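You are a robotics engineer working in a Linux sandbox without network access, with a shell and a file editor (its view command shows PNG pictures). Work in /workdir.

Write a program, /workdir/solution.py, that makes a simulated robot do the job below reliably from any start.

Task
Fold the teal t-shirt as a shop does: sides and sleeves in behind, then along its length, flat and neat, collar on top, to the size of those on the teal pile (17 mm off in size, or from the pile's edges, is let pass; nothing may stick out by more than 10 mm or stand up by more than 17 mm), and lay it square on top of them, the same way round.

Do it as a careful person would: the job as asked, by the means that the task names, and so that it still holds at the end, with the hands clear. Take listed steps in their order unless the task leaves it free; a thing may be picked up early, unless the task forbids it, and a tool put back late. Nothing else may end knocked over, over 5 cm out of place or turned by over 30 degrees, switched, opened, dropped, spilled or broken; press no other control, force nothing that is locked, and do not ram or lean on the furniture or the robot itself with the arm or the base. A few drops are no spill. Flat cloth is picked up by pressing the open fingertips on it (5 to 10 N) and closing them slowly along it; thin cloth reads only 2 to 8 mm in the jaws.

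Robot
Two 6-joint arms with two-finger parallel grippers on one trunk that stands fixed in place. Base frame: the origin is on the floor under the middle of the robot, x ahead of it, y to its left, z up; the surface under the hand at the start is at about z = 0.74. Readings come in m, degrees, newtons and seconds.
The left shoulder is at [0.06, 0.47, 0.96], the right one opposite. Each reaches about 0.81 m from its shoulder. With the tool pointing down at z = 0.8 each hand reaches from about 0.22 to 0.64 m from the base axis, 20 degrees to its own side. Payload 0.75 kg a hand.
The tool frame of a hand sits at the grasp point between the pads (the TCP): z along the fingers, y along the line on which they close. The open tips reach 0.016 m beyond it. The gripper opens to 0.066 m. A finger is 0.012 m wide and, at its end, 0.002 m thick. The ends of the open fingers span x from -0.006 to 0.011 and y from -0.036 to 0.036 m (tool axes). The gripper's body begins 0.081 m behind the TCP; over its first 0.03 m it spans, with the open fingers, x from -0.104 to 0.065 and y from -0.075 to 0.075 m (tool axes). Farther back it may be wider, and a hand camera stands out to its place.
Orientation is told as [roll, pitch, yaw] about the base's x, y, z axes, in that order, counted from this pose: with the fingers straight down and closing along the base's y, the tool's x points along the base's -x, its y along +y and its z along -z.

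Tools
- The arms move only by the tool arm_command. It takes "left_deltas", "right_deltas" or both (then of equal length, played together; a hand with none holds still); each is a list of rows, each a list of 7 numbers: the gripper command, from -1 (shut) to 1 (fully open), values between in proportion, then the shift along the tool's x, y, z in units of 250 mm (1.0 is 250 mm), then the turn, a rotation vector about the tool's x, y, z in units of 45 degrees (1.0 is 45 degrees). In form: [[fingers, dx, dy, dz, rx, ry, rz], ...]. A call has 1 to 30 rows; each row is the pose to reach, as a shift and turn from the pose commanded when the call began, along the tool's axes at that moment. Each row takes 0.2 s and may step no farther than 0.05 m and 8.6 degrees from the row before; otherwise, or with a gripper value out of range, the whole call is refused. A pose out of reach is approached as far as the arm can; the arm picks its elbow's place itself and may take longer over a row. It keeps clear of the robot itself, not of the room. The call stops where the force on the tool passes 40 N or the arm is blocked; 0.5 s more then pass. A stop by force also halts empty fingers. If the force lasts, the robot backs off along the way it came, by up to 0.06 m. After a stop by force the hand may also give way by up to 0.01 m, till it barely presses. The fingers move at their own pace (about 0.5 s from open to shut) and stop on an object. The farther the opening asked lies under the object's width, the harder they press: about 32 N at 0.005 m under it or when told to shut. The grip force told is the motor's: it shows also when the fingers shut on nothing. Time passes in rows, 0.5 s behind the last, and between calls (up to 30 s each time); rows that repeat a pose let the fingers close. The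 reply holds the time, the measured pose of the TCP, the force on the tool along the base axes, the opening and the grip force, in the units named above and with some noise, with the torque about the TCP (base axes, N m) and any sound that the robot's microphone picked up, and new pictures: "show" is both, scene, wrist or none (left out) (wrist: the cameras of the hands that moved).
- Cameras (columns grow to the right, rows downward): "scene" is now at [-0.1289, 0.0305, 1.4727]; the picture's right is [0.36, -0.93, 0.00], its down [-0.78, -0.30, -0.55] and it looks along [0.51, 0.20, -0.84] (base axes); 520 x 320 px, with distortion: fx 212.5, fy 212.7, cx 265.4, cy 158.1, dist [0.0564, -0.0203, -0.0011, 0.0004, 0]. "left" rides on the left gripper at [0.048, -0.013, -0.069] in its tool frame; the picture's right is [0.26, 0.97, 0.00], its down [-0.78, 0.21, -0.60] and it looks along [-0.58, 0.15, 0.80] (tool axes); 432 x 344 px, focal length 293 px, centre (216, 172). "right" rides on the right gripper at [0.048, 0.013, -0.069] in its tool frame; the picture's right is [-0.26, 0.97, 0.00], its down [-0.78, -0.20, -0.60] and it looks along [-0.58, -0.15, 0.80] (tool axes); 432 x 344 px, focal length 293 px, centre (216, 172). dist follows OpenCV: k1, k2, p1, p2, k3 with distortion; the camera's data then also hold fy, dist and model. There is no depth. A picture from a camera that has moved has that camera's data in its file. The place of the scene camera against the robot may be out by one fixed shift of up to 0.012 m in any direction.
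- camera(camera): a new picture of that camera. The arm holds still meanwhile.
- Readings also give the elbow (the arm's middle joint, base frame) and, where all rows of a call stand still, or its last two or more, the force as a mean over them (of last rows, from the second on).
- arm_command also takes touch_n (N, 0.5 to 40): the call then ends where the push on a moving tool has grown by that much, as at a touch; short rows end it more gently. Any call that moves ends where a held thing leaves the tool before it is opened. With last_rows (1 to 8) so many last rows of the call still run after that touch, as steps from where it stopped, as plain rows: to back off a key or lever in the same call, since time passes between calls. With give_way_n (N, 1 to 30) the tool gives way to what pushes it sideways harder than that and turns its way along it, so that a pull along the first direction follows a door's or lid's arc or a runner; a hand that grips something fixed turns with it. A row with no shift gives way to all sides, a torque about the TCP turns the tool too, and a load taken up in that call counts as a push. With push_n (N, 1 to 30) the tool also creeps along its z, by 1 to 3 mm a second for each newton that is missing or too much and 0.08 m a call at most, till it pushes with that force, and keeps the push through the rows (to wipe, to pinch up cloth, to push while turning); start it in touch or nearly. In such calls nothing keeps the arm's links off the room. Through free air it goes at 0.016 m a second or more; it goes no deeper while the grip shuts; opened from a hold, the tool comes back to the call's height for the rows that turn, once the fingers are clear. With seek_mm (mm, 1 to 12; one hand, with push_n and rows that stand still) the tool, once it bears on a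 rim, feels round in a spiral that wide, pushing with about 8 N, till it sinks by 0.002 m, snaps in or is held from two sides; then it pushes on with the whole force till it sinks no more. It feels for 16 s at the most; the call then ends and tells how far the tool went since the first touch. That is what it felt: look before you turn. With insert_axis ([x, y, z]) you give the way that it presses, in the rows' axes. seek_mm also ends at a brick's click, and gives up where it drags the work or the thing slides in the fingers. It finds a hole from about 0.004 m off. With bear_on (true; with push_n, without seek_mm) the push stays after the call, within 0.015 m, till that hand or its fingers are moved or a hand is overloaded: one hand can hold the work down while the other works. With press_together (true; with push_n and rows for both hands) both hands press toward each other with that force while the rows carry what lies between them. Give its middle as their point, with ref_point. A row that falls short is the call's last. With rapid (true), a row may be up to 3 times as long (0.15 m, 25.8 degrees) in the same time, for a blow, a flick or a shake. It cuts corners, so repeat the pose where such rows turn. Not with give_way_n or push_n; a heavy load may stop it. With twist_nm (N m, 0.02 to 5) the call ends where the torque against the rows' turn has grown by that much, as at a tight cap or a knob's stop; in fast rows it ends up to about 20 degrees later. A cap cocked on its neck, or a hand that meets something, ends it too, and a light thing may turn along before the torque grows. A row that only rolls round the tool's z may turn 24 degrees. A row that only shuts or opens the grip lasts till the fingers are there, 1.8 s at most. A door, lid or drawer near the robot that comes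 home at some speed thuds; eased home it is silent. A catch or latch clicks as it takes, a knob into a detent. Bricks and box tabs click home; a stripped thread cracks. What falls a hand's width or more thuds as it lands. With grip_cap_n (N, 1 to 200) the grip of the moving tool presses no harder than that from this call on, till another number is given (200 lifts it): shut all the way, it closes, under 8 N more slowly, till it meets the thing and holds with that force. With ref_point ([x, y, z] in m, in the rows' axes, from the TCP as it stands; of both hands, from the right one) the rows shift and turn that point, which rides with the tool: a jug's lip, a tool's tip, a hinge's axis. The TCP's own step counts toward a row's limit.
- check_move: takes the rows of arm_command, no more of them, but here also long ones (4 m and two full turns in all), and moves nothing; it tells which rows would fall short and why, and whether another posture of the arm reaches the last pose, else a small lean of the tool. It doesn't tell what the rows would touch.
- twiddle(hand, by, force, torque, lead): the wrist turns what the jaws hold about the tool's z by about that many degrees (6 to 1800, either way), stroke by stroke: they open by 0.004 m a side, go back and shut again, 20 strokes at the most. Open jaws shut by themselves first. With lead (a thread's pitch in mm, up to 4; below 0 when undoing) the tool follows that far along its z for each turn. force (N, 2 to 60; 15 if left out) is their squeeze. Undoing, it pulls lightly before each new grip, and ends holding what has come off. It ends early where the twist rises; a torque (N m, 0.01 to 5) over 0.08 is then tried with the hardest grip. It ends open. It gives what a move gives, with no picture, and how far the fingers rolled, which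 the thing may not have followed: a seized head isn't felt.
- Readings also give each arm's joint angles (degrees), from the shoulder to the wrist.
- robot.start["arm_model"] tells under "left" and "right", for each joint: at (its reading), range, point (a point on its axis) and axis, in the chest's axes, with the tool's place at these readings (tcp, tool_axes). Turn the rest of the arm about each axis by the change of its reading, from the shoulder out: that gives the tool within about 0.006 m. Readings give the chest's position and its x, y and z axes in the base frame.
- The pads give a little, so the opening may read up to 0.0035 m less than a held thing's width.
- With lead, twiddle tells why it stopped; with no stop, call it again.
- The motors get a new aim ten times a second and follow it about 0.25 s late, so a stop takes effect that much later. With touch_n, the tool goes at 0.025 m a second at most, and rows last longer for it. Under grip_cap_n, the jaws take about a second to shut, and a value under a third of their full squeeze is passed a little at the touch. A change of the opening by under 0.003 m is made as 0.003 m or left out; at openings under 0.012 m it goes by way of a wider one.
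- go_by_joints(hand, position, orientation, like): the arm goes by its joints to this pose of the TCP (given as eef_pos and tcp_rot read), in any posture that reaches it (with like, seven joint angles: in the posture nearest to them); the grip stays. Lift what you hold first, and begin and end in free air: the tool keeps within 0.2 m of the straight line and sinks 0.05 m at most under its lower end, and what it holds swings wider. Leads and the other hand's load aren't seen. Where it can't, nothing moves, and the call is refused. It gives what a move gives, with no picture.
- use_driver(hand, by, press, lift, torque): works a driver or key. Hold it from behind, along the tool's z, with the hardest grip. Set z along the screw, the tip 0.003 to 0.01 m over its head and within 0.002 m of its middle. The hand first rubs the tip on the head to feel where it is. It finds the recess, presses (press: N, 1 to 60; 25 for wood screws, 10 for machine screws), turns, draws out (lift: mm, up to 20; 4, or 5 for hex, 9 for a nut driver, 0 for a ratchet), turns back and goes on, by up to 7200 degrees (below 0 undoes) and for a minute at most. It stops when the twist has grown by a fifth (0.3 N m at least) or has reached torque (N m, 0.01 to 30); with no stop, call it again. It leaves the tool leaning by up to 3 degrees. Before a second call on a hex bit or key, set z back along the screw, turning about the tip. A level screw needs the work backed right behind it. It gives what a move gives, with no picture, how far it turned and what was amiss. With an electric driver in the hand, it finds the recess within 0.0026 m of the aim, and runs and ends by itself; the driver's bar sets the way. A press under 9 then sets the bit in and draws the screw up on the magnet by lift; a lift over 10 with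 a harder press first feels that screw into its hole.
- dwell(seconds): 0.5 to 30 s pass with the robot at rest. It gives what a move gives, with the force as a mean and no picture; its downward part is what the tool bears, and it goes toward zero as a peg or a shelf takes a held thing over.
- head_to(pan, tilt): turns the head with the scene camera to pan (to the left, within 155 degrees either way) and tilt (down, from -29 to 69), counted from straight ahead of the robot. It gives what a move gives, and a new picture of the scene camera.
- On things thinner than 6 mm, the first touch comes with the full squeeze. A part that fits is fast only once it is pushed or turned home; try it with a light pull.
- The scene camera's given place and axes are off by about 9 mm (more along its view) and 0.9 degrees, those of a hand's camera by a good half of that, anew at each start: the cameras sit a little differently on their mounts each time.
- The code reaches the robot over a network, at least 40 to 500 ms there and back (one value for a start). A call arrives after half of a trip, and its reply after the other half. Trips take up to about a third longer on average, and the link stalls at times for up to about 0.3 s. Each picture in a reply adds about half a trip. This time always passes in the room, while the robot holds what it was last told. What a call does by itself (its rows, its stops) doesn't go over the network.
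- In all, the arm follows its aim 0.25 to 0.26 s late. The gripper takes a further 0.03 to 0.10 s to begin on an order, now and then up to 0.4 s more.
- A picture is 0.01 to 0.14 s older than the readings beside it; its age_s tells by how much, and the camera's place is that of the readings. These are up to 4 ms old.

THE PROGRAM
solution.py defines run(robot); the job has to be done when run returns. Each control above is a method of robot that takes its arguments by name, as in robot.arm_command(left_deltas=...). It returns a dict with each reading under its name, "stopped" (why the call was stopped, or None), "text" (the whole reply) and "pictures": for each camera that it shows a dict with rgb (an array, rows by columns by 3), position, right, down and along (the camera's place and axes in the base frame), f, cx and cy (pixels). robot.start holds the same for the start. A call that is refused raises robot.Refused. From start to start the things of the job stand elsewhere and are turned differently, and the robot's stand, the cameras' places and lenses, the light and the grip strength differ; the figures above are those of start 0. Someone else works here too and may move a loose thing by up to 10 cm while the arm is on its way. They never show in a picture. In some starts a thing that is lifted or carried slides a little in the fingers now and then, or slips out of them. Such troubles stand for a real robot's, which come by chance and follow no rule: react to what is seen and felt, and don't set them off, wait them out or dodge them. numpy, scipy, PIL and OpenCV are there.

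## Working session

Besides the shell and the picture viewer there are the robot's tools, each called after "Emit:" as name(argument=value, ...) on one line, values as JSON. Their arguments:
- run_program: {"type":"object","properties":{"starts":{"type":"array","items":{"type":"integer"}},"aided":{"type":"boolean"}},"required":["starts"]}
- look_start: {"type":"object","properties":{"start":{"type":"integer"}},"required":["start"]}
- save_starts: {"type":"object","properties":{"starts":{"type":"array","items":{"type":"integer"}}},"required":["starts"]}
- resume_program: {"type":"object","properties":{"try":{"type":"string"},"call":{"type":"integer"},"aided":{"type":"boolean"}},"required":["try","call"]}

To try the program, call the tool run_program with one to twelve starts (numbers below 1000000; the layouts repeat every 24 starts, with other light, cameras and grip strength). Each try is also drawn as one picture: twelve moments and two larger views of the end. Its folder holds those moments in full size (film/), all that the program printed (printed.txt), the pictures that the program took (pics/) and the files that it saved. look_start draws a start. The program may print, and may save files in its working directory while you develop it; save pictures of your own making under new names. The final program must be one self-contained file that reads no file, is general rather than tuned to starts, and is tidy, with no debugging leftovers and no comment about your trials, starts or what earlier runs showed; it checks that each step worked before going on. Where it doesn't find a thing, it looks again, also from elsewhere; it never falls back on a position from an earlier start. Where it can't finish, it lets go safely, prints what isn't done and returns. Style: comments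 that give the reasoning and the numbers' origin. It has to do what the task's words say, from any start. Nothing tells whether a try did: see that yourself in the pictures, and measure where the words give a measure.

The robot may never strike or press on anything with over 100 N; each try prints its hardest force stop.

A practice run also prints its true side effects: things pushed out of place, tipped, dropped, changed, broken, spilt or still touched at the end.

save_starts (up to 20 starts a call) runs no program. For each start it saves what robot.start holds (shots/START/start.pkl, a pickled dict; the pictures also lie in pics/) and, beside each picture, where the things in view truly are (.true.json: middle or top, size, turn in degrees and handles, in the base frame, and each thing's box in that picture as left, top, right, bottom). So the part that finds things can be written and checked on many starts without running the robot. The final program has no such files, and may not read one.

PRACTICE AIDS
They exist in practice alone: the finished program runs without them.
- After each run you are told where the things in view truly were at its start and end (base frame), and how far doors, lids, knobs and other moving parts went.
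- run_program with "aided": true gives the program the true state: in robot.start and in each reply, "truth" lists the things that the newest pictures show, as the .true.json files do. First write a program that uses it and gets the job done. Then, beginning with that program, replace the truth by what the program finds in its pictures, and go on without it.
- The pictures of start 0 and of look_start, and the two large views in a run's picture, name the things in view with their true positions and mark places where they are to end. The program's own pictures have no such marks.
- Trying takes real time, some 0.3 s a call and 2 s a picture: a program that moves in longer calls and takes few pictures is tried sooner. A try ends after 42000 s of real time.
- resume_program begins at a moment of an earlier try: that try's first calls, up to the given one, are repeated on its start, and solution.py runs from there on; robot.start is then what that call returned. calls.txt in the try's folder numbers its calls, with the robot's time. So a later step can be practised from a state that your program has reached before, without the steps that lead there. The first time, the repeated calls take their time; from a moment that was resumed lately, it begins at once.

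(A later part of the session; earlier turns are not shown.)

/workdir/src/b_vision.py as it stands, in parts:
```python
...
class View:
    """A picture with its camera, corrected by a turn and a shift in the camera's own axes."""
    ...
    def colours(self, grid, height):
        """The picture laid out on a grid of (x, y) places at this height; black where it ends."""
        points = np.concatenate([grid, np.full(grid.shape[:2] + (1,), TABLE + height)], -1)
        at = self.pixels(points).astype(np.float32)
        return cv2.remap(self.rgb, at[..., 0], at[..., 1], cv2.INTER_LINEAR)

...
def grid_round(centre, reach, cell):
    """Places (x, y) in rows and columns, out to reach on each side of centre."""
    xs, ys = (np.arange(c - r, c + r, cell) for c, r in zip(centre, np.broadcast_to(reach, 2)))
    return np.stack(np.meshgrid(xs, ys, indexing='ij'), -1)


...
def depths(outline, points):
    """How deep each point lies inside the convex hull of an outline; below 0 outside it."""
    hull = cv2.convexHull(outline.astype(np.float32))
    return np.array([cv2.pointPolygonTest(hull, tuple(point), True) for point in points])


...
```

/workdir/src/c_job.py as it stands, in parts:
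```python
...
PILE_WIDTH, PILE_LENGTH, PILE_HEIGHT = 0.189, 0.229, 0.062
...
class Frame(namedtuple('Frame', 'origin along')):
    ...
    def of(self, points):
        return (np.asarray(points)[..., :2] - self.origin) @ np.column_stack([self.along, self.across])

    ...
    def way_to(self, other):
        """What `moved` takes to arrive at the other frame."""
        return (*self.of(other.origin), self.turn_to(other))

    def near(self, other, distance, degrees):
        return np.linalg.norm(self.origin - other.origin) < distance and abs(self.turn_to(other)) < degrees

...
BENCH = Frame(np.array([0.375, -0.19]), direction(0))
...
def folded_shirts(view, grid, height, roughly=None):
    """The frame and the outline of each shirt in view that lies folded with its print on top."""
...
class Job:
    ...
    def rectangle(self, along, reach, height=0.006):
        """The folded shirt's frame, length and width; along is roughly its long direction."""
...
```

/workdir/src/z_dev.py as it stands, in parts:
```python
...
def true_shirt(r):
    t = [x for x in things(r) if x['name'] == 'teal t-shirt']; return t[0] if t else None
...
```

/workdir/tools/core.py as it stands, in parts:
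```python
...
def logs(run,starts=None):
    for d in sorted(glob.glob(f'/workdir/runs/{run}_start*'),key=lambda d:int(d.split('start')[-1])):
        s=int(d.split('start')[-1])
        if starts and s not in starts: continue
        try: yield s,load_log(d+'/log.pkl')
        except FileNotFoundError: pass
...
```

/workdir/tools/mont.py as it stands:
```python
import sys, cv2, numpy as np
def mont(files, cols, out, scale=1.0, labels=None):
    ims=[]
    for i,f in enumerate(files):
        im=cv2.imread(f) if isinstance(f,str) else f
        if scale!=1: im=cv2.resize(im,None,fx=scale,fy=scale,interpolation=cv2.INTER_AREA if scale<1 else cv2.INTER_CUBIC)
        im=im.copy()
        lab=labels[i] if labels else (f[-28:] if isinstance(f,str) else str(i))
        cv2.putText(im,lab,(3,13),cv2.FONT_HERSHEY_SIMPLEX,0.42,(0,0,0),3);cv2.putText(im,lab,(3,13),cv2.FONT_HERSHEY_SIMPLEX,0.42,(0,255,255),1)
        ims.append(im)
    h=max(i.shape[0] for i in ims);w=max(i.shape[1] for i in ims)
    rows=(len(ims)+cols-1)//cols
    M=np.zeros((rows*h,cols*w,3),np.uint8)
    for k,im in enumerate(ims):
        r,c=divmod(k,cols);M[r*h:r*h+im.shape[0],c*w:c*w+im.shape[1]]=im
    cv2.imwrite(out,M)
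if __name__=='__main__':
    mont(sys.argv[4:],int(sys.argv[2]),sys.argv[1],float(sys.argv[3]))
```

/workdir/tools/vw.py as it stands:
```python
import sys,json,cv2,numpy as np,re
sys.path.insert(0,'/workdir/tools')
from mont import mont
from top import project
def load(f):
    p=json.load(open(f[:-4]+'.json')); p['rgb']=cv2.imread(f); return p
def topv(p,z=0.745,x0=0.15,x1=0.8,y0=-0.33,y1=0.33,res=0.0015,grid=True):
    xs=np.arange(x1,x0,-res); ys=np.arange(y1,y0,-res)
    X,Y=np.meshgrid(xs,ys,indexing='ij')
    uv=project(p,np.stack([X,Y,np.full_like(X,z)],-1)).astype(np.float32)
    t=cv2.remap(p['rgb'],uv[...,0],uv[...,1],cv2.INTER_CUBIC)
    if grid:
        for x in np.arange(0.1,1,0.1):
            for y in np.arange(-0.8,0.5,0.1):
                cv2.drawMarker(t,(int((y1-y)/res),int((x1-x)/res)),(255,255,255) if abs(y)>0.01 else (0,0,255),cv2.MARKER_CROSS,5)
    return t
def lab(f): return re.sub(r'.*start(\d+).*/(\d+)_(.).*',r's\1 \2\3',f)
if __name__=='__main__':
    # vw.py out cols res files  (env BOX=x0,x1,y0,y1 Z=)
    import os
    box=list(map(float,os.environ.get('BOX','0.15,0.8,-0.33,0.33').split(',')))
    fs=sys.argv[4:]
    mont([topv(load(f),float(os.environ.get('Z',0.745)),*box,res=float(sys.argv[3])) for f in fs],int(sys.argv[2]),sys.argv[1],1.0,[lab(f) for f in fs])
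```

```bash
cd /workdir; python3 tools/pics.py /tmp/a.png 5 0.85 099 'r:from_above' >/dev/null; cat tools/y2.py; cat tools/y7.py
```

```text
exec(open('tools/core.py').read())
class R:
    def __init__(s,r): s.start=r
def jobat(run,s,r):
    j=Job(R(r)); j.correction,p=pickle.load(open(f'/workdir/runs/{run}_start{s}/state.pkl','rb')); j.pile=Frame(*p); return j
if __name__=='__main__':
 for run in sys.argv[1].split(','):
  for s,L in logs(run):
    k=[i for i,(t,r,_) in enumerate(L) if 'fold_far_side' in t]
    if not k: continue
    pin=[i for i in k if 'pinch!' in L[i][0]][-1]; car=[i for i in k if 'carry' in L[i][0]][-1]; end=k[-1]
    j=jobat(run,s,L[pin][1]); _,f=j.near_fold_frame(); tips={h:f.of(j.arms.tip(h)) for h in HANDS}
    T=true_shirt(L[pin][1]); oc=np.array(T['own_corners'])
    far=lambda a:a[np.argmax(a[:,0])]
    tc,th=f.of(far(oc[2:])),f.of(far(oc[:2]))
    out=[]
    for i in (car,end):
        o=jobat(run,s,L[i][1]).shirt(0.008); pl=np.array([-0.12,-0.06,0,0.06,0.12,0.18])
        a,c=f.of(o).T
        W=[np.ptp(c[np.abs(a-p)<0.005]) if (np.abs(a-p)<0.005).any() else 0 for p in pl]; N=np.min(c[np.abs(a)<0.005])
        out.append((np.round(1000*np.array(W)).astype(int).tolist(),round(1000*N)))
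    j2=jobat(run,s,L[car][1]); oc2=np.array(true_shirt(L[car][1])['own_corners']); ic=2+np.argmax(oc[2:,0]); ih=np.argmax(oc[:2,0])
    oc3=np.array(true_shirt(L[end][1])['own_corners'])
    mm=lambda v:round(1000*v)
    print(run,s,*out,'| tip/true at pinch',mm(tips['left'][1]),mm(tc[1]),mm(tips['right'][1]),mm(th[1]),'| at end',mm(f.of(j2.arms.tip('left'))[1]),mm(f.of(oc2[ic])[1]),mm(f.of(oc3[ic])[1]),'/',mm(f.of(j2.arms.tip('right'))[1]),mm(f.of(oc2[ih])[1]),mm(f.of(oc3[ih])[1]))
exec(open('tools/y2.py').read().split("if __name__")[0])
mm=lambda v:np.round(1000*np.asarray(v)).astype(int)
ims=[];labs=[]
def draw(W,g,h,lab):
    u,v=np.meshgrid(np.arange(0.15,-0.15,-0.0008),np.arange(0.13,-0.13,-0.0008),indexing='ij'); G=g.origin+u[...,None]*g.along+v[...,None]*g.across
    im=np.ascontiguousarray(np.clip(W.colours(G,h)*1.2,0,255).astype(np.uint8)[...,::-1])
    for m,c in ((0,(0,255,255)),(0.01,(0,0,255))):
        cv2.rectangle(im,(round((0.13-0.0945-m)/0.0008),round((0.15-0.1145-m)/0.0008)),(round((0.13+0.0945+m)/0.0008),round((0.15+0.1145+m)/0.0008)),c,1)
    ims.append(im); labs.append(lab)
mode=sys.argv[2] if len(sys.argv)>2 else 'last'
for run in sys.argv[1].split(','):
  for s,L in logs(run,list(map(int,sys.argv[3].split(','))) if len(sys.argv)>3 else None):
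    corr=pickle.load(open(f'/workdir/runs/{run}_start{s}/state.pkl','rb'))[0]
    downs=[i for i,(t,r,_) in enumerate(L) if 'from_above' in t and 'right' in (r.get('pictures') or {})]
    g=None
    for n,i in enumerate(downs):
        V=View(L[i][1]['pictures']['right'],corr['right']); h=PILE_HEIGHT+(0.013 if n else 0)
        F=[x for x in folded_shirts(V,grid_round(BENCH.origin,0.2,0.001),h) if x[0].near(BENCH,0.1,25)]
        if not F: print(run,s,i,'NONE'); continue
        if g is None: g=F[0][0]
        o=F[0][1]; q=g.of(o); pl=np.arange(-0.1,0.101,0.025); T=true_shirt(L[i][1])
        print(run,s,i,'top',T and mm(T['top_z']-0.802),'size',mm(np.ptp(q,axis=0)),'mid',mm((q.min(0)+q.max(0))/2),'over',mm(np.max(np.abs(q)-(0.1145,0.0945))),'print',np.round(np.array(g.way_to(F[0][0]))*(1000,1000,1)),'L',mm(g.rim(o,1,pl)-0.0945),'R',mm(g.rim(o,-1,pl)-0.0945))
        if mode=='all' or (mode=='laid' and n) or i==downs[-1] or (mode=='ends' and n==1) or (mode=='pile' and n==0): draw(V,g,h,f'{run} {s}.{i}')
mont(ims,min(5,len(ims)),'/tmp/a.png',1.0,labs)
```

```bash
cd /workdir; cp solution.py /tmp/solution_p9.py; cp -r src src_old99; cat > solution.py <<'E'
def run(robot):
    print('probe only')
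E
```

```text
(no output)
```

Emit:
resume_program(try="099_start385", call=1, aided=true)

```text
start 385: the program ran to its end; ended at 3 s after 0 calls; force stops 0; side effects: none; picture: runs/100_start385/film.png
truly, at the start (base frame, m): teal t-shirt middle [0.398, 0.022, 0.768], its own corners (two of the hem, then the upper outer ends) [[0.335, 0.039, 0.742], [0.365, -0.048, 0.742], [0.395, -0.075, 0.741], [0.353, 0.104, 0.741]], the middle of its top edge [0.498, 0.003, 0.742], 21% lying open
truly, at the end (base frame, m): teal t-shirt middle [0.398, 0.022, 0.768], its own corners (two of the hem, then the upper outer ends) [[0.335, 0.039, 0.742], [0.365, -0.048, 0.742], [0.395, -0.075, 0.741], [0.353, 0.104, 0.741]], the middle of its top edge [0.498, 0.003, 0.742], 21% lying open; folded teal t-shirt middle [0.501, -0.489, 0.792], turned -91.0 degrees; folded teal t-shirt middle [0.506, -0.496, 0.771], turned -90.0 degrees; folded teal t-shirt middle [0.51, -0.492, 0.75], turned -93.0 degrees
probe only
```

```bash
cd /workdir; cat src/a_base.py src/b_vision.py src/c_job.py > solution.py; cat > tools/e5.py <<'E'
exec(open('tools/y2.py').read().split("if __name__")[0])
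mm=lambda v:np.round(1000*np.asarray(v)).astype(int)
ims=[];labs=[]
def draw(W,g,h,lab):
    u,v=np.meshgrid(np.arange(0.15,-0.15,-0.0009),np.arange(0.135,-0.135,-0.0009),indexing='ij'); G=g.origin+u[...,None]*g.along+v[...,None]*g.across
    im=np.ascontiguousarray(np.clip(W.colours(G,h)*1.2,0,255).astype(np.uint8)[...,::-1])
    for m,c in ((0,(0,255,255)),(0.017,(0,0,255))):
        cv2.rectangle(im,(round((0.135-0.0945-m)/0.0009),round((0.15-0.1145-m)/0.0009)),(round((0.135+0.0945+m)/0.0009),round((0.15+0.1145+m)/0.0009)),c,1)
    ims.append(im); labs.append(lab)
for run in sys.argv[1].split(','):
  for s,L in logs(run):
    corr=pickle.load(open(f'/workdir/runs/{run}_start{s}/state.pkl','rb'))[0]
    downs=[i for i,(t,r,_) in enumerate(L) if 'from_above' in t and 'right' in (r.get('pictures') or {})]
    g=None
    for i in downs:
        after=any('.pat' in L[k][0] for k in range(i-8,i))
        h=PILE_HEIGHT+0.013*after; V=View(L[i][1]['pictures']['right'],corr['right'])
        F=[x for x in folded_shirts(V,grid_round(BENCH.origin,0.2,0.001),h) if x[0].near(BENCH,0.1,25)]
        if not F: print(s,i,'none'); continue
        if not after: g,bare=F[0]; continue
        f,o=F[0]; out=np.vstack([f.origin,o[depths(bare,o)<0]]); q=g.of(out); w=f.of(out); T=true_shirt(L[i][1])
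        print(run,s,i,'ends',mm([-q[:,0].min()-0.1145,q[:,0].max()-0.1145]),'L,R',mm([q[:,1].max()-0.0945,-q[:,1].min()-0.0945]),'size',mm(np.ptp(q,axis=0)),'own L,R',mm([w[:,1].max(),-w[:,1].min()]),'print',np.round(np.array(g.way_to(f))*(1000,1000,1)),'top',T and mm(T['top_z']-0.802))
        draw(V,g,h,f'{s}.{i}')
mont(ims,6,'/tmp/a.png',1.0,labs)
E
python3 tools/e5.py 099
```

```text
099 372 105 ends [-18   6] L,R [12 -2] size [217 199] own L,R [111  88] print [13. -3. -2.] top 31
099 372 258 ends [0 6] L,R [1 4] size [234 195] own L,R [111  83] print [ 20. -11.  -5.] top 30
099 373 104 ends [-80  11] L,R [-11  17] size [160 194] own L,R [98 99] print [12. -9. -4.] top 32
099 373 289 ends [ 2 10] L,R [-10   8] size [240 188] own L,R [83 99] print [15. -2. -2.] top 31
099 374 128 ends [15 -4] L,R [-18  -2] size [240 169] own L,R [104  90] print [ 6. -6. 11.] top 40
099 374 309 ends [15  2] L,R [-21  16] size [247 184] own L,R [ 66 126] print [11. 14.  5.] top 36
099 375 119 ends [-23  10] L,R [-4  3] size [216 188] own L,R [99 89] print [13. -6. -3.] top 32
099 376 107 ends [2 5] L,R [0 5] size [236 194] own L,R [97 97] print [11.  0. -3.] top 30
099 377 119 ends [ 4 -2] L,R [-6  5] size [231 188] own L,R [84 97] print [ 9.  0. -3.] top 32
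099 379 101 ends [ 2 17] L,R [-1  8] size [247 196] own L,R [ 88 105] print [21.  4. -2.] top 32
099 384 124 ends [  6 -16] L,R [ -9 -16] size [218 164] own L,R [84 77] print [-7.  0.  1.] top 32
099 385 104 ends [6 0] L,R [ 3 -9] size [236 184] own L,R [95 82] print [8. 2. 6.] top 34
099 386 111 ends [ 4 -5] L,R [ 7 -1] size [228 195] own L,R [98 97] print [9. 1. 2.] top 29
099 388 112 ends [ 9 12] L,R [-9 15] size [250 195] own L,R [ 84 102] print [21. -6. -4.] top 35
099 388 282 ends [ 1 11] L,R [-28  12] size [240 174] own L,R [ 73 101] print [21. -6. -0.] top 38
```

View /tmp/a.png

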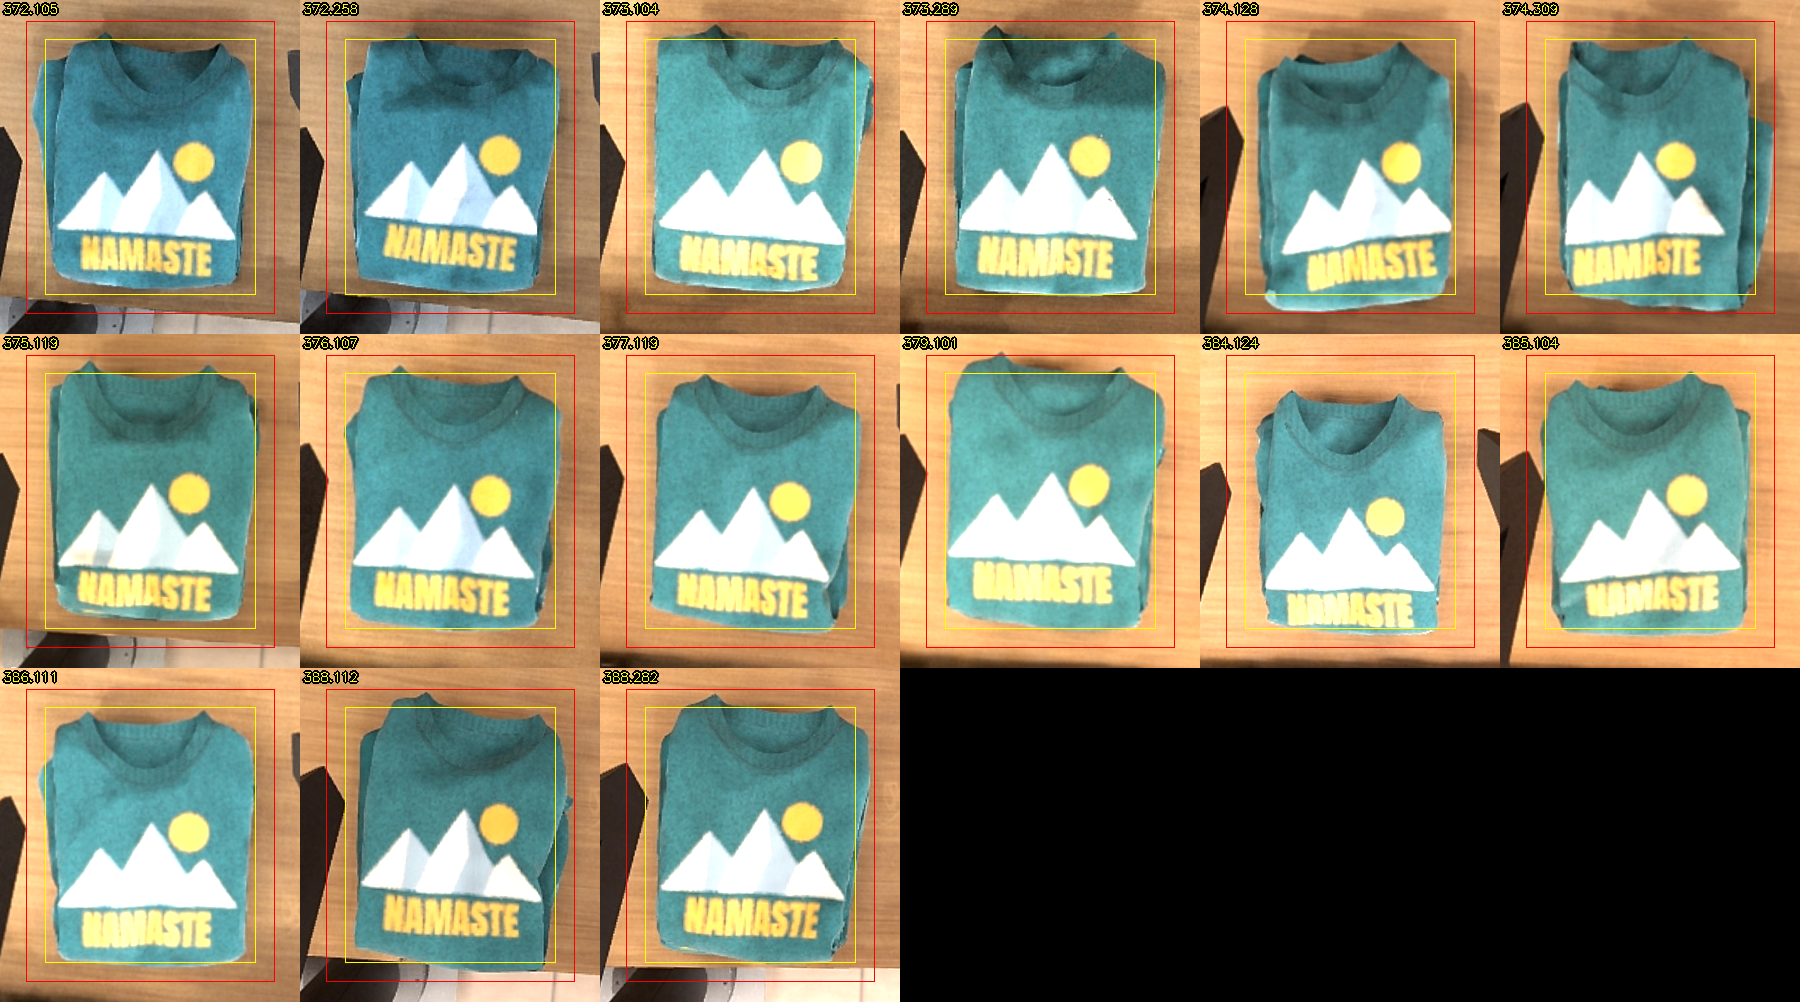

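```bash
cd /workdir; f(){ grep -v "shirt \[" runs/099_start$1/log.txt | sed -n "/^\[$2\]/,/^\[$3\]/p" | cut -c1-235; echo; }; f 378 76 84; f 378 131 135; f 373 199 201; f 379 183 185;  python3 - <<'E'
import re
for s in (372,373,374,375,376,377,378,379,384,385,386,388):
    T=open(f'/workdir/runs/099_start{s}/log.txt').read().split('\n'); tag=''; o=[]
    for l in T:
        if l.startswith('['): tag=l
        if 'close_up' in l and 'pinch_open_side' in tag: o.append(tag.split()[0]+l.split('corner_close_up')[1][1:2]+l.split('->')[1])
    print(s,*o)
E
```

```text
[76] lay_on_pile.attempt.turn_onto_pile.pinch both t=199.9 real=1962  
     left tip [0.48, 0.1175, 0.8] [6.7, 26.6, 70.5] err [-11, 7, -22] F [1.0, 0.3, 0.8] gap 0.0659  
     right tip [0.4325, -0.0078, 0.8186] [-3.6, 11.9, -112.7] err [-7, 6, -3] F [0.2, -0.5, 0.4] gap 0.0658  
  > corner_close_up left [0.5135, 0.1258] -> [0.4993 0.1091]
  > corner_close_up right [0.445, -0.0406] -> [ 0.4301 -0.032 ]
[77] lay_on_pile.attempt.turn_onto_pile.pinch both t=200.9 real=1975  
     left tip [0.4703, 0.103, 0.7578] [7.9, 26.5, 70.6] err [-18, 13, -26] F [-3.4, 1.6, 1.2] gap 0.0561  
     right tip [0.4245, -0.0054, 0.7635] [-3.3, 11.7, -112.7] err [-7, 7, -4] F [0.0, -0.2, 0.8] gap 0.0561  
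[78] lay_on_pile.attempt.turn_onto_pile.pinch both t=201.7 real=2004  
     left tip [0.4771, 0.0984, 0.7482] [7.6, 26.6, 70.4] err [-18, 13, -26] F [-3.2, 2.7, 0.5] gap 0.0561  
     right tip [0.4245, -0.0048, 0.7521] [-3.2, 12.0, -112.8] err [-6, 8, -2] F [0.9, 1.2, 0.4] gap 0.0561  
[79] lay_on_pile.attempt.turn_onto_pile.pinch.close_on! both t=204.4 real=2143 stopped in row 7 (left hand): the held thing left the tool; the commanded pose is now the measured one 
     left tip [0.4775, 0.088, 0.7435] [6.6, 27.6, 70.7] err [-17, 3, -31] F [0.8, -1.3, 4.9] gap 0.0098  
     right tip [0.4219, 0.0022, 0.7492] [-3.4, 12.7, -112.6] err [-9, 14, -5] F [-0.3, -1.6, 3.5] gap 0.0113  
[80] lay_on_pile.attempt.turn_onto_pile.pinch.close_on! both t=207.8 real=2323  
     left tip [0.479, 0.0839, 0.7433] [5.8, 28.0, 70.7] err [1, -4, 0] F [-2.5, 3.1, 6.9] gap 0.0069  
     right tip [0.4251, 0.0062, 0.7486] [-3.2, 13.7, -112.7] err [3, 4, -1] F [-2.9, -3.8, 7.6] gap 0.0076  
REP h0 [-155   21    1] h1 [-159  -23   -2] c0 [-97  51  -1] c1 [-81 -56   5] neck [-170  -23   -4] tilt -5 span 95 head -34.8
[81] lay_on_pile.attempt.turn_onto_pile.carry both t=209.1 real=2385  
     left tip [0.4719, 0.0884, 0.7745] [3.0, 27.8, 56.8] err [-7, 5, -26] F [0.3, 0.7, -1.6] gap 0.0067  
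     right tip [0.4226, -0.0005, 0.7748] [-0.5, 9.6, -123.7] err [-3, -7, -25] F [0.9, 1.3, -1.3] gap 0.0073  !!j7 174.8
HELD ('l', 6.7, [152, 170, 94, 127, 179]) ('r', 7.3, [177, 167, 147, 84, 178]) span 102
[82] lay_on_pile.attempt.turn_onto_pile.carry both t=210.3 real=2438  ['right hand out of reach, approached as far as the arm can: row 3 (row 3: joint 6 at its end (1 is at the shoulder); short by 0.03 m and 1.0 degrees)']
     left tip [0.4725, 0.0852, 0.8933] [-3.0, 28.2, 53.4] err [-8, 0, -147] F [-0.7, -0.2, -2.5] gap 0.0067  
     right tip [0.4233, -0.0003, 0.8653] [-0.2, 12.3, -123.5] err [-1, -5, -175] F [0.5, -0.9, -0.3] gap 0.0073  !!j7 175.0
MISHAP carry a move was cut short
[83] lay_on_pile.attempt.put_down both t=211.9 real=2479  
     left tip [0.4854, 0.0775, 0.7835] [3.3, 28.3, 68.7] err [6, -6, 20] F [-1.2, 0.6, 1.2] gap 0.0066  
     right tip [0.4295, 0.0133, 0.7879] [-2.7, 15.5, -112.9] err [4, 7, 19] F [-2.0, -2.1, 0.2] gap 0.0073  
[84] lay_on_pile.attempt.put_down.let_go.stand_back both t=217.2 real=2532  

[131] start_over.attempt.untangle.spread_by_cuffs.spread.let_go.stand_back both t=340.7 real=4048  
     left tip [0.3001, 0.4505, 1.1083] [-0.6, -24.3, -20.2] err [0, 0, -12] F [0.0, -0.8, -1.0] gap 0.0659  
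     right tip [0.2993, -0.4512, 1.1075] [0.8, -24.1, 19.3] err [-1, -1, -13] F [-0.6, -0.1, -1.7] gap 0.0659  
  > folded -> F(0.382,-0.338,3.4)
[132] fold_first_side.attempt.pinch_open_side.pinch both t=344.6 real=4052  
     left tip [0.2862, -0.1558, 0.7735] [6.5, -26.1, -73.7] err [4, 6, -8] F [-1.3, 3.5, 1.4] gap 0.0659  
     right tip [0.5751, -0.1104, 0.7714] [0.0, -14.8, 20.0] err [-3, -6, -11] F [-3.5, -2.5, 0.9] gap 0.0659  
  > corner_close_up left [0.281, -0.1645] -> [ 0.2736 -0.1733]
  > corner_close_up right [0.59, -0.1144] -> [ 0.573  -0.1193]
[133] fold_first_side.attempt.pinch_open_side.pinch both t=345.9 real=4058  
     left tip [0.2777, -0.1707, 0.7678] [7.0, -30.9, -74.5] err [8, 2, -4] F [1.0, -1.3, 1.1] gap 0.034  
     right tip [0.5622, -0.1103, 0.7651] [-0.2, -11.5, 20.1] err [0, -6, -8] F [-2.6, -1.5, 0.6] gap 0.0399  
[134] fold_first_side.attempt.pinch_open_side.pinch both t=346.7 real=4062  ["left hand out of reach, approached as far as the arm can: row 1 (row 1: the arm would meet the robot's body; short by 0.009 m and 1.0 degrees)"]
     left tip [0.2769, -0.165, 0.7552] [7.0, -29.5, -73.8] err [10, 4, 1] F [-1.3, 3.4, 0.3] gap 0.034  
     right tip [0.5623, -0.1092, 0.7557] [0.1, -12.0, 19.9] err [3, -4, -3] F [0.5, 0.4, 1.0] gap 0.0399  
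MISHAP pinch a corner cannot be reached
[135] fold_first_side.attempt.put_down.let_go.stand_back both t=351.5 real=4079  

[199] fold_first_side.attempt.pinch_open_side.pinch both t=626.2 real=6182  
     left tip [0.2788, -0.172, 0.7638] [8.5, -34.2, -76.0] err [3, 5, -10] F [0.6, -1.1, 0.3] gap 0.034  
     right tip [0.5876, -0.1456, 0.7577] [-0.2, -12.4, 20.0] err [-3, -5, -16] F [2.5, 2.0, 0.2] gap 0.04  
[200] fold_first_side.attempt.pinch_open_side.pinch both t=627.5 real=6188  ["left hand out of reach, approached as far as the arm can: row 1 (row 1: the arm would meet the robot's body; short by 0.011 m and 2.0 degrees)"]
     left tip [0.2787, -0.1718, 0.7627] [8.6, -34.2, -76.1] err [6, 3, 3] F [0.6, -0.2, 0.1] gap 0.034  
     right tip [0.5858, -0.1452, 0.754] [-0.2, -10.8, 19.8] err [-4, -4, -11] F [-3.6, -3.3, 0.3] gap 0.04  
MISHAP pinch a corner cannot be reached
[201] fold_first_side.attempt.put_down.let_go.stand_back both t=632.4 real=6198  

[183] start_over.attempt.untangle.pinch_outermost.pinch both t=545.9 real=5892  
     left tip [0.4996, 0.1588, 0.8025] [0.4, -12.8, -34.7] err [-1, 7, -5] F [-1.8, 1.2, 1.0] gap 0.0656  
     right tip [0.3066, -0.2483, 0.8056] [-0.2, -5.6, 41.3] err [1, -4, -1] F [-0.5, 0.3, 0.8] gap 0.066  
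  > corner_close_up left [0.5235, 0.153] -> [0.5328 0.1371]
  > corner_close_up right [0.3135, -0.2435] -> [ 0.3002 -0.2995]
[184] start_over.attempt.untangle.pinch_outermost.pinch both t=547.5 real=5895 stopped in row 2 (right hand): the force on the tool passed its limit at 48 N (the readings are from after the stop); the commanded pose is now the measured
     left tip [0.5101, 0.1422, 0.772] [0.5, -12.0, -34.5] err [-15, 23, 4] F [2.1, -1.9, -1.6] gap 0.0464  
     right tip [0.3103, -0.2497, 0.7974] [0.2, -8.5, 42.9] err [5, 35, 32] F [-3.0, -0.8, 9.9] gap 0.0456  
MISHAP pinch a corner cannot be reached
[185] start_over.attempt.put_down.let_go.stand_back both t=551.5 real=5902  

372 [21]l [ 0.2923 -0.1513] [21]r [ 0.5934 -0.1055] [174]l [ 0.3035 -0.1592] [174]r [ 0.588  -0.1585] [179]l [ 0.2948 -0.152 ] [184]l [ 0.301  -0.1655]
373 [21]l [ 0.3098 -0.1379] [21]r [ 0.6216 -0.0874] [198]l [ 0.2752 -0.1762] [198]r [ 0.6026 -0.1524] [202]l [ 0.2742 -0.1743] [202]r [ 0.5975 -0.1489]
374 [21]l [ 0.3024 -0.1135] [21]r [ 0.615  -0.1046] [26]l [ 0.311  -0.1216] [31]l [ 0.3193 -0.1297] [182]l [ 0.313  -0.1191] [182]r [ 0.6662 -0.065 ] [187]l [ 0.315  -0.1199] [192]l [ 0.3203 -0.124 ] [197]l [ 0.3244 -0.1208] [203]l [ 0.3296 -0.1246] [203]r [ 0.6431 -0.0843] [208]l [ 0.3345 -0.1303] [213]l [ 0.3386 -0.1365]
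375 [21]l [ 0.3094 -0.1369] [21]r [ 0.6309 -0.0677] [26]l [ 0.3116 -0.1475]
376 [21]l [ 0.3068 -0.1299] [21]r [ 0.6074 -0.0929]
377 [21]l [ 0.3021 -0.1249] [21]r [ 0.6185 -0.0904] [26]l [ 0.3079 -0.1326]
378 [21]l [ 0.2982 -0.1496] [21]r [ 0.6055 -0.0935] [132]l [ 0.2736 -0.1733] [132]r [ 0.573  -0.1193] [136]l [ 0.2749 -0.1721] [136]r [ 0.5816 -0.1124] [180]l [ 0.2901 -0.1631] [180]r [ 0.6053 -0.1158]
379 [21]l [ 0.3008 -0.1435] [21]r [ 0.6024 -0.0937]
384 [21]l [ 0.2964 -0.146 ] [21]r [ 0.5973 -0.1012]
385 [21]l [ 0.3007 -0.1211] [21]r [ 0.6011 -0.113 ]
386 [21]l [ 0.3052 -0.1197] [21]r [ 0.6245 -0.0993]
388 [21]l [ 0.2826 -0.1239] [21]r [ 0.5791 -0.1059] [205]l [ 0.2951 -0.125 ] [205]r [ 0.5939 -0.1234]
```

```bash
cd /workdir; BOX=0.18,0.8,-0.45,0.4 python3 tools/pics.py /tmp/a.png 8 0.54 099 'top:(spread.let_go|smooth.*stand_back|fold_far_side.let_go|fold_length.let_go|put_down|pat.stand_back|draw_out.carry)' 378,379
```

```text
(no output)
```

View /tmp/a.png

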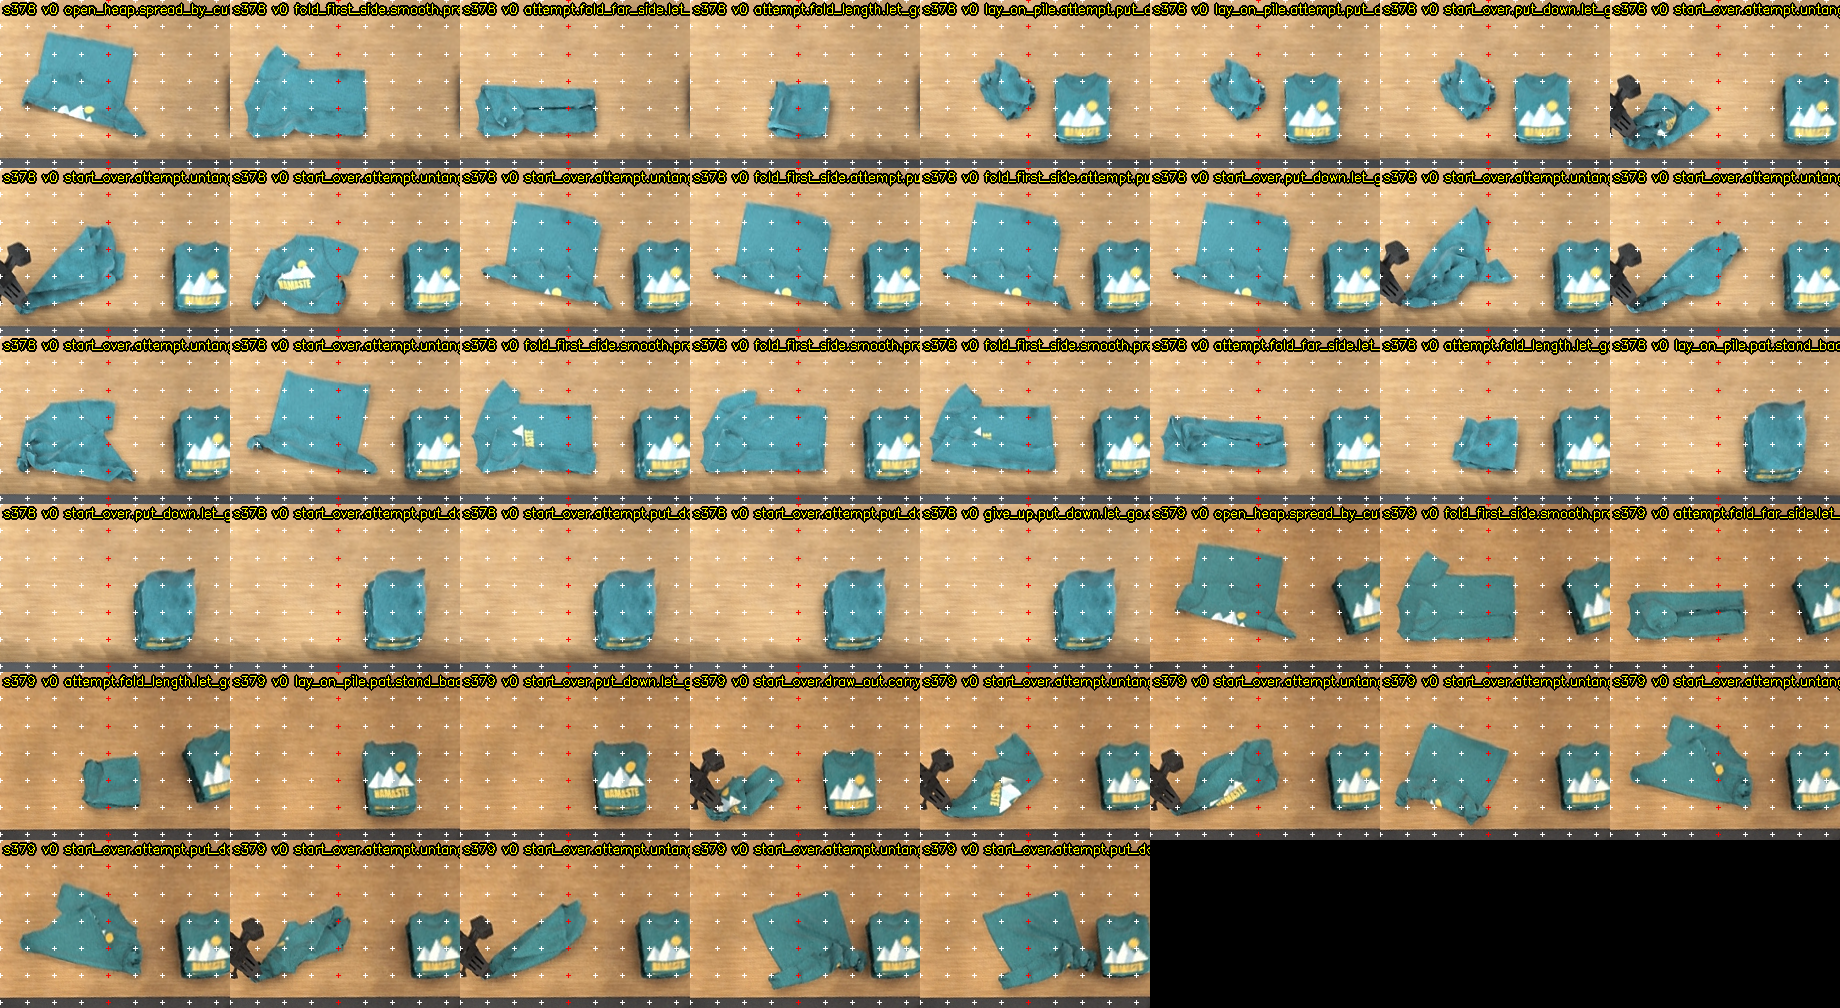

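```bash
cd /workdir && wc -l src/*.py && cat src/a_base.py
```

```text
  220 src/a_base.py
  174 src/b_vision.py
 1026 src/c_job.py
  122 src/z_dev.py
 1542 total
"""Folds the teal t-shirt as a shop does and lays it square on the teal pile.

The heap is shaken out by its sleeves and laid crosswise on its face, collar to the left. Both sides are
folded onto its back, then the hem half over them. Lifted by its crease, the folded shirt turns over
onto the pile, collar on top. That takes both hands, and the left one does not reach the pile where it
stands, so the pile is slid to the middle of the table for it and pushed back afterward.

Lengths are in metres and angles in degrees, in the base frame; heights count from the table.
"""
import math
import re
from collections import namedtuple

import cv2
import numpy as np
from scipy.optimize import least_squares
from scipy.spatial.transform import Rotation
from scipy.stats import siegelslopes

HANDS = ('left', 'right')
SIDE = {'left': 1, 'right': -1}
SHOULDER = {hand: np.array([0.06, 0.47 * SIDE[hand], 0.96]) for hand in HANDS}
TABLE = 0.74
TIP = 0.016          # the fingertips reach this far beyond the TCP
WRIST = 0.2 + TIP    # from the wrist to the fingertips
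OPEN = 0.066
AHEAD = np.array([1.0, 0.0])
UP = np.array([0.0, 0.0, 1.0])

# Where a hand is to be: its fingertips, its tool axes and its opening (None keeps it).
Pose = namedtuple('Pose', 'tip axes gap', defaults=[None])


class Trouble(Exception):
    """A step did not work."""


# ---------------------------------------------------------------- geometry

def unit(v):
    return v / np.linalg.norm(v)


def heading(v):
    return math.degrees(math.atan2(v[1], v[0]))


def direction(degrees):
    return np.array([math.cos(math.radians(degrees)), math.sin(math.radians(degrees))])


def left_of(v):
    return np.array([-v[1], v[0]])


def wrap(degrees):
    return (degrees + 180) % 360 - 180


def over(xy, height):
    """The point at this height over the table."""
    return np.array([xy[0], xy[1], TABLE + height])


def tool_axes(roll_pitch_yaw):
    return Rotation.from_euler('xyz', roll_pitch_yaw, degrees=True).as_matrix() @ np.diag([-1.0, 1.0, -1.0])


def leaned(axes, toward, degrees):
    """The same tool with its wrist leaning toward a level direction."""
    return Rotation.from_rotvec(np.append(left_of(toward), 0) * math.radians(degrees)).as_matrix() @ axes


def pitched(yaw, degrees=0.0):
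    """Fingers pointing down and this far ahead; the two fingertips stay level."""
    return leaned(tool_axes([0, 0, yaw]), -direction(yaw), degrees)


def bearing(hand, point):
    return heading(np.asarray(point)[:2] - SHOULDER[hand][:2])


def posture(hand, tip, axes):
    """The span from shoulder to wrist (m), the shoulder's dip, the wrist's bend and the last joint's twist.

    From the arm model: the upper arm is 0.306 m long and cranked by 11.3 degrees, and the forearm is 0.3 m long.
    """
    wrist = tip - WRIST * axes[:, 2] - SHOULDER[hand]
    span = np.linalg.norm(wrist)
    dip = math.acos(wrist[2] / span) - math.acos(min(1.0, (0.3058 ** 2 + span ** 2 - 0.3 ** 2) / (2 * 0.3058 * span)))
    forearm = unit(wrist - 0.3058 * np.append(math.sin(dip) * unit(wrist[:2]), math.cos(dip)))
    hinge = np.cross(forearm, axes[:, 2])
    return (span, math.degrees(dip) - 11.3, math.degrees(math.acos(np.clip(forearm @ axes[:, 2], -1, 1))),
            math.degrees(math.atan2(hinge @ axes[:, 0], hinge @ axes[:, 1])))


def twist(hand, pose):
    return posture(hand, pose.tip, pose.axes)[3]


def slack(hand, tip, axes):
    """How far a pose is inside the arm's reach (m; a degree at a joint counts as a millimetre).

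    The shoulder dips by 70 degrees and the wrist bends by 126; 3 degrees of each are kept in hand.
    """
    span, dip, bend, _ = posture(hand, tip, axes)
    return min(0.6 - span, 0.001 * (67 - dip), 0.001 * (123 - bend))


def reaching(hand, tip, axes, least=0.0, gap=None):
    """The pose with the least lean toward the hand's shoulder that is within reach."""
    tip = np.asarray(tip, float)
    back = -direction(bearing(hand, tip))
    # Of the poses that reach, max takes the first.
    return max((Pose(tip, leaned(axes, back, lean), gap) for lean in np.arange(least, 80, 2.0)),
               key=lambda pose: min(slack(hand, tip, pose.axes), 0.004))


def raised(station, rise):
    """The poses of a station, {hand: Pose}, this much higher."""
    return {hand: reaching(hand, pose.tip + rise * UP, pose.axes, gap=pose.gap) for hand, pose in station.items()}


def pressing(hand, tip, yaw, pitch, toward, roll):
    """Tool axes, rolled toward a direction, that reach by pitching more, which keeps the fingertips level."""
    sign = 1 if abs(wrap(bearing(hand, tip) - yaw)) <= 90 else -1
    # Pressing aims some 15 mm beyond the table; of the pitches that reach there, max takes the first.
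    return max((leaned(pitched(yaw, tried), toward, roll) for tried in np.arange(pitch, 47 * sign, 2.0 * sign)),
               key=lambda axes: min(slack(hand, tip + 0.015 * axes[:, 2], axes), 0.001))


# ---------------------------------------------------------------- motion

class Arms:
    """Moves the hands along lines between poses and keeps the newest readings."""

    def __init__(self, robot):
        self.robot = robot
        self.reading = robot.start
        self.aim = {hand: self.pose(hand)._replace(gap=OPEN) for hand in HANDS}

    def pose(self, hand):
        axes = tool_axes(self.reading[hand + '_tcp_rot'])
        return Pose(np.array(self.reading[hand + '_eef_pos']) + TIP * axes[:, 2], axes)

    def tip(self, hand):
        return self.pose(hand).tip

    def gap(self, hand):
        return self.reading[hand + '_finger_gap']

    def holds(self, hand):
        """Shut on nothing the jaws read 0; a mere edge of cloth reads 0.5 mm, a big wad still under 20 mm."""
        return 0.0002 < self.gap(hand) < 0.02

    def move(self, *stations, step=0.048, turn=8.4, **options):
        """Goes through the stations, each {hand: Pose}, by at most step (m) and turn (degrees) a row."""
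        hands = list(stations[0])
        rows = {hand: [self.aim[hand]] for hand in hands}
        for station in stations:
            legs = {hand: self._leg(hand, rows[hand][-1], station[hand]) for hand in hands}
            count = max(1, *(math.ceil(max(length / step, angle / turn)) for length, angle, _ in legs.values()))
            for hand in hands:
                rows[hand] += [legs[hand][2](i / count) for i in range(1, count + 1)]
        show = options.pop('show', 'none')
        total = len(rows[hands[0]]) - 1
        # A call takes 30 rows; the fast turns of free moves are kept under half a turn a call.
        most = 30 if 'push_n' in options else 21
        for first in range(0, total, most):
            last = min(first + most, total)
            deltas = {hand + '_deltas': [self._row(rows[hand][first], pose) for pose in rows[hand][first + 1:last + 1]]
                      for hand in hands}
            self.reading = self.robot.arm_command(**deltas, **options, show=show if last == total else 'none')
            shortfall = {hand: float(metres) for hand, metres in
                         re.findall(r'(left|right) hand out of reach.*?short by ([\d.]+) m', self.reading['text'])}
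            # Falling short by no more than the arms sag anyway does no harm, but at the robot's body a call ends.
            cut_short = (self.reading['stopped'] or "robot's body" in self.reading['text']
                         or max(shortfall.values(), default=0) > 0.02)
            for hand in hands:
                self.aim[hand] = rows[hand][last]
                if cut_short or shortfall.get(hand, 0) > 0.008 or 'push_n' in options:
                    # Such a call ends elsewhere than its rows say, and the next one counts from there.
                    self.aim[hand] = self.pose(hand)._replace(gap=self.aim[hand].gap)
            if cut_short:
                return False
        return True

    def free(self, hand, pose):
        """Gets a hand that was stopped back to a pose in free air: up and open first, then by its joints."""
        stuck = self.pose(hand)
        self.move({hand: Pose(stuck.tip - 0.03 * stuck.axes[:, 2] + 0.08 * UP, stuck.axes, OPEN)})
        angles = Rotation.from_matrix(pose.axes @ np.diag([-1.0, 1.0, -1.0])).as_euler('xyz', degrees=True)
        self.reading = self.robot.go_by_joints(hand=hand, position=(pose.tip - TIP * pose.axes[:, 2]).tolist(),
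                                               orientation=angles.tolist(), like=[0, 0, 0, 90, 0, 60, 0])
        self.aim[hand] = pose
        if self.reading['stopped']:
            raise Trouble('a hand is stuck')

    @staticmethod
    def _leg(hand, start, end):
        """Length, turn and course of the straight way of the TCP between two poses."""
        begin = start.tip - TIP * start.axes[:, 2]
        shift = end.tip - TIP * end.axes[:, 2] - begin
        spin = Rotation.from_matrix(start.axes.T @ end.axes).as_rotvec()
        turn = twist(hand, start) - twist(hand, end) + bearing(hand, end.tip) - bearing(hand, start.tip)
        if np.sign(turn) * math.degrees((start.axes @ spin)[2]) < -120:
            spin *= 1 - 2 * math.pi / np.linalg.norm(spin)      # the short way round would pass the joint's end
        opening = 0.0 if end.gap is None else end.gap - start.gap

        def at(share):
            axes = start.axes @ Rotation.from_rotvec(spin * share).as_matrix()
            return Pose(begin + shift * share + TIP * axes[:, 2], axes, start.gap + opening * share)
        return np.linalg.norm(shift), math.degrees(np.linalg.norm(spin)), at

    @staticmethod
    def _row(origin, pose):
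        shift = origin.axes.T @ (pose.tip - origin.tip - TIP * (pose.axes - origin.axes)[:, 2])
        spin = Rotation.from_matrix(origin.axes.T @ pose.axes).as_rotvec(degrees=True)
        return [float(v) for v in (np.clip(2 * pose.gap / OPEN - 1, -1, 1), *(shift / 0.25), *(spin / 45))]
```

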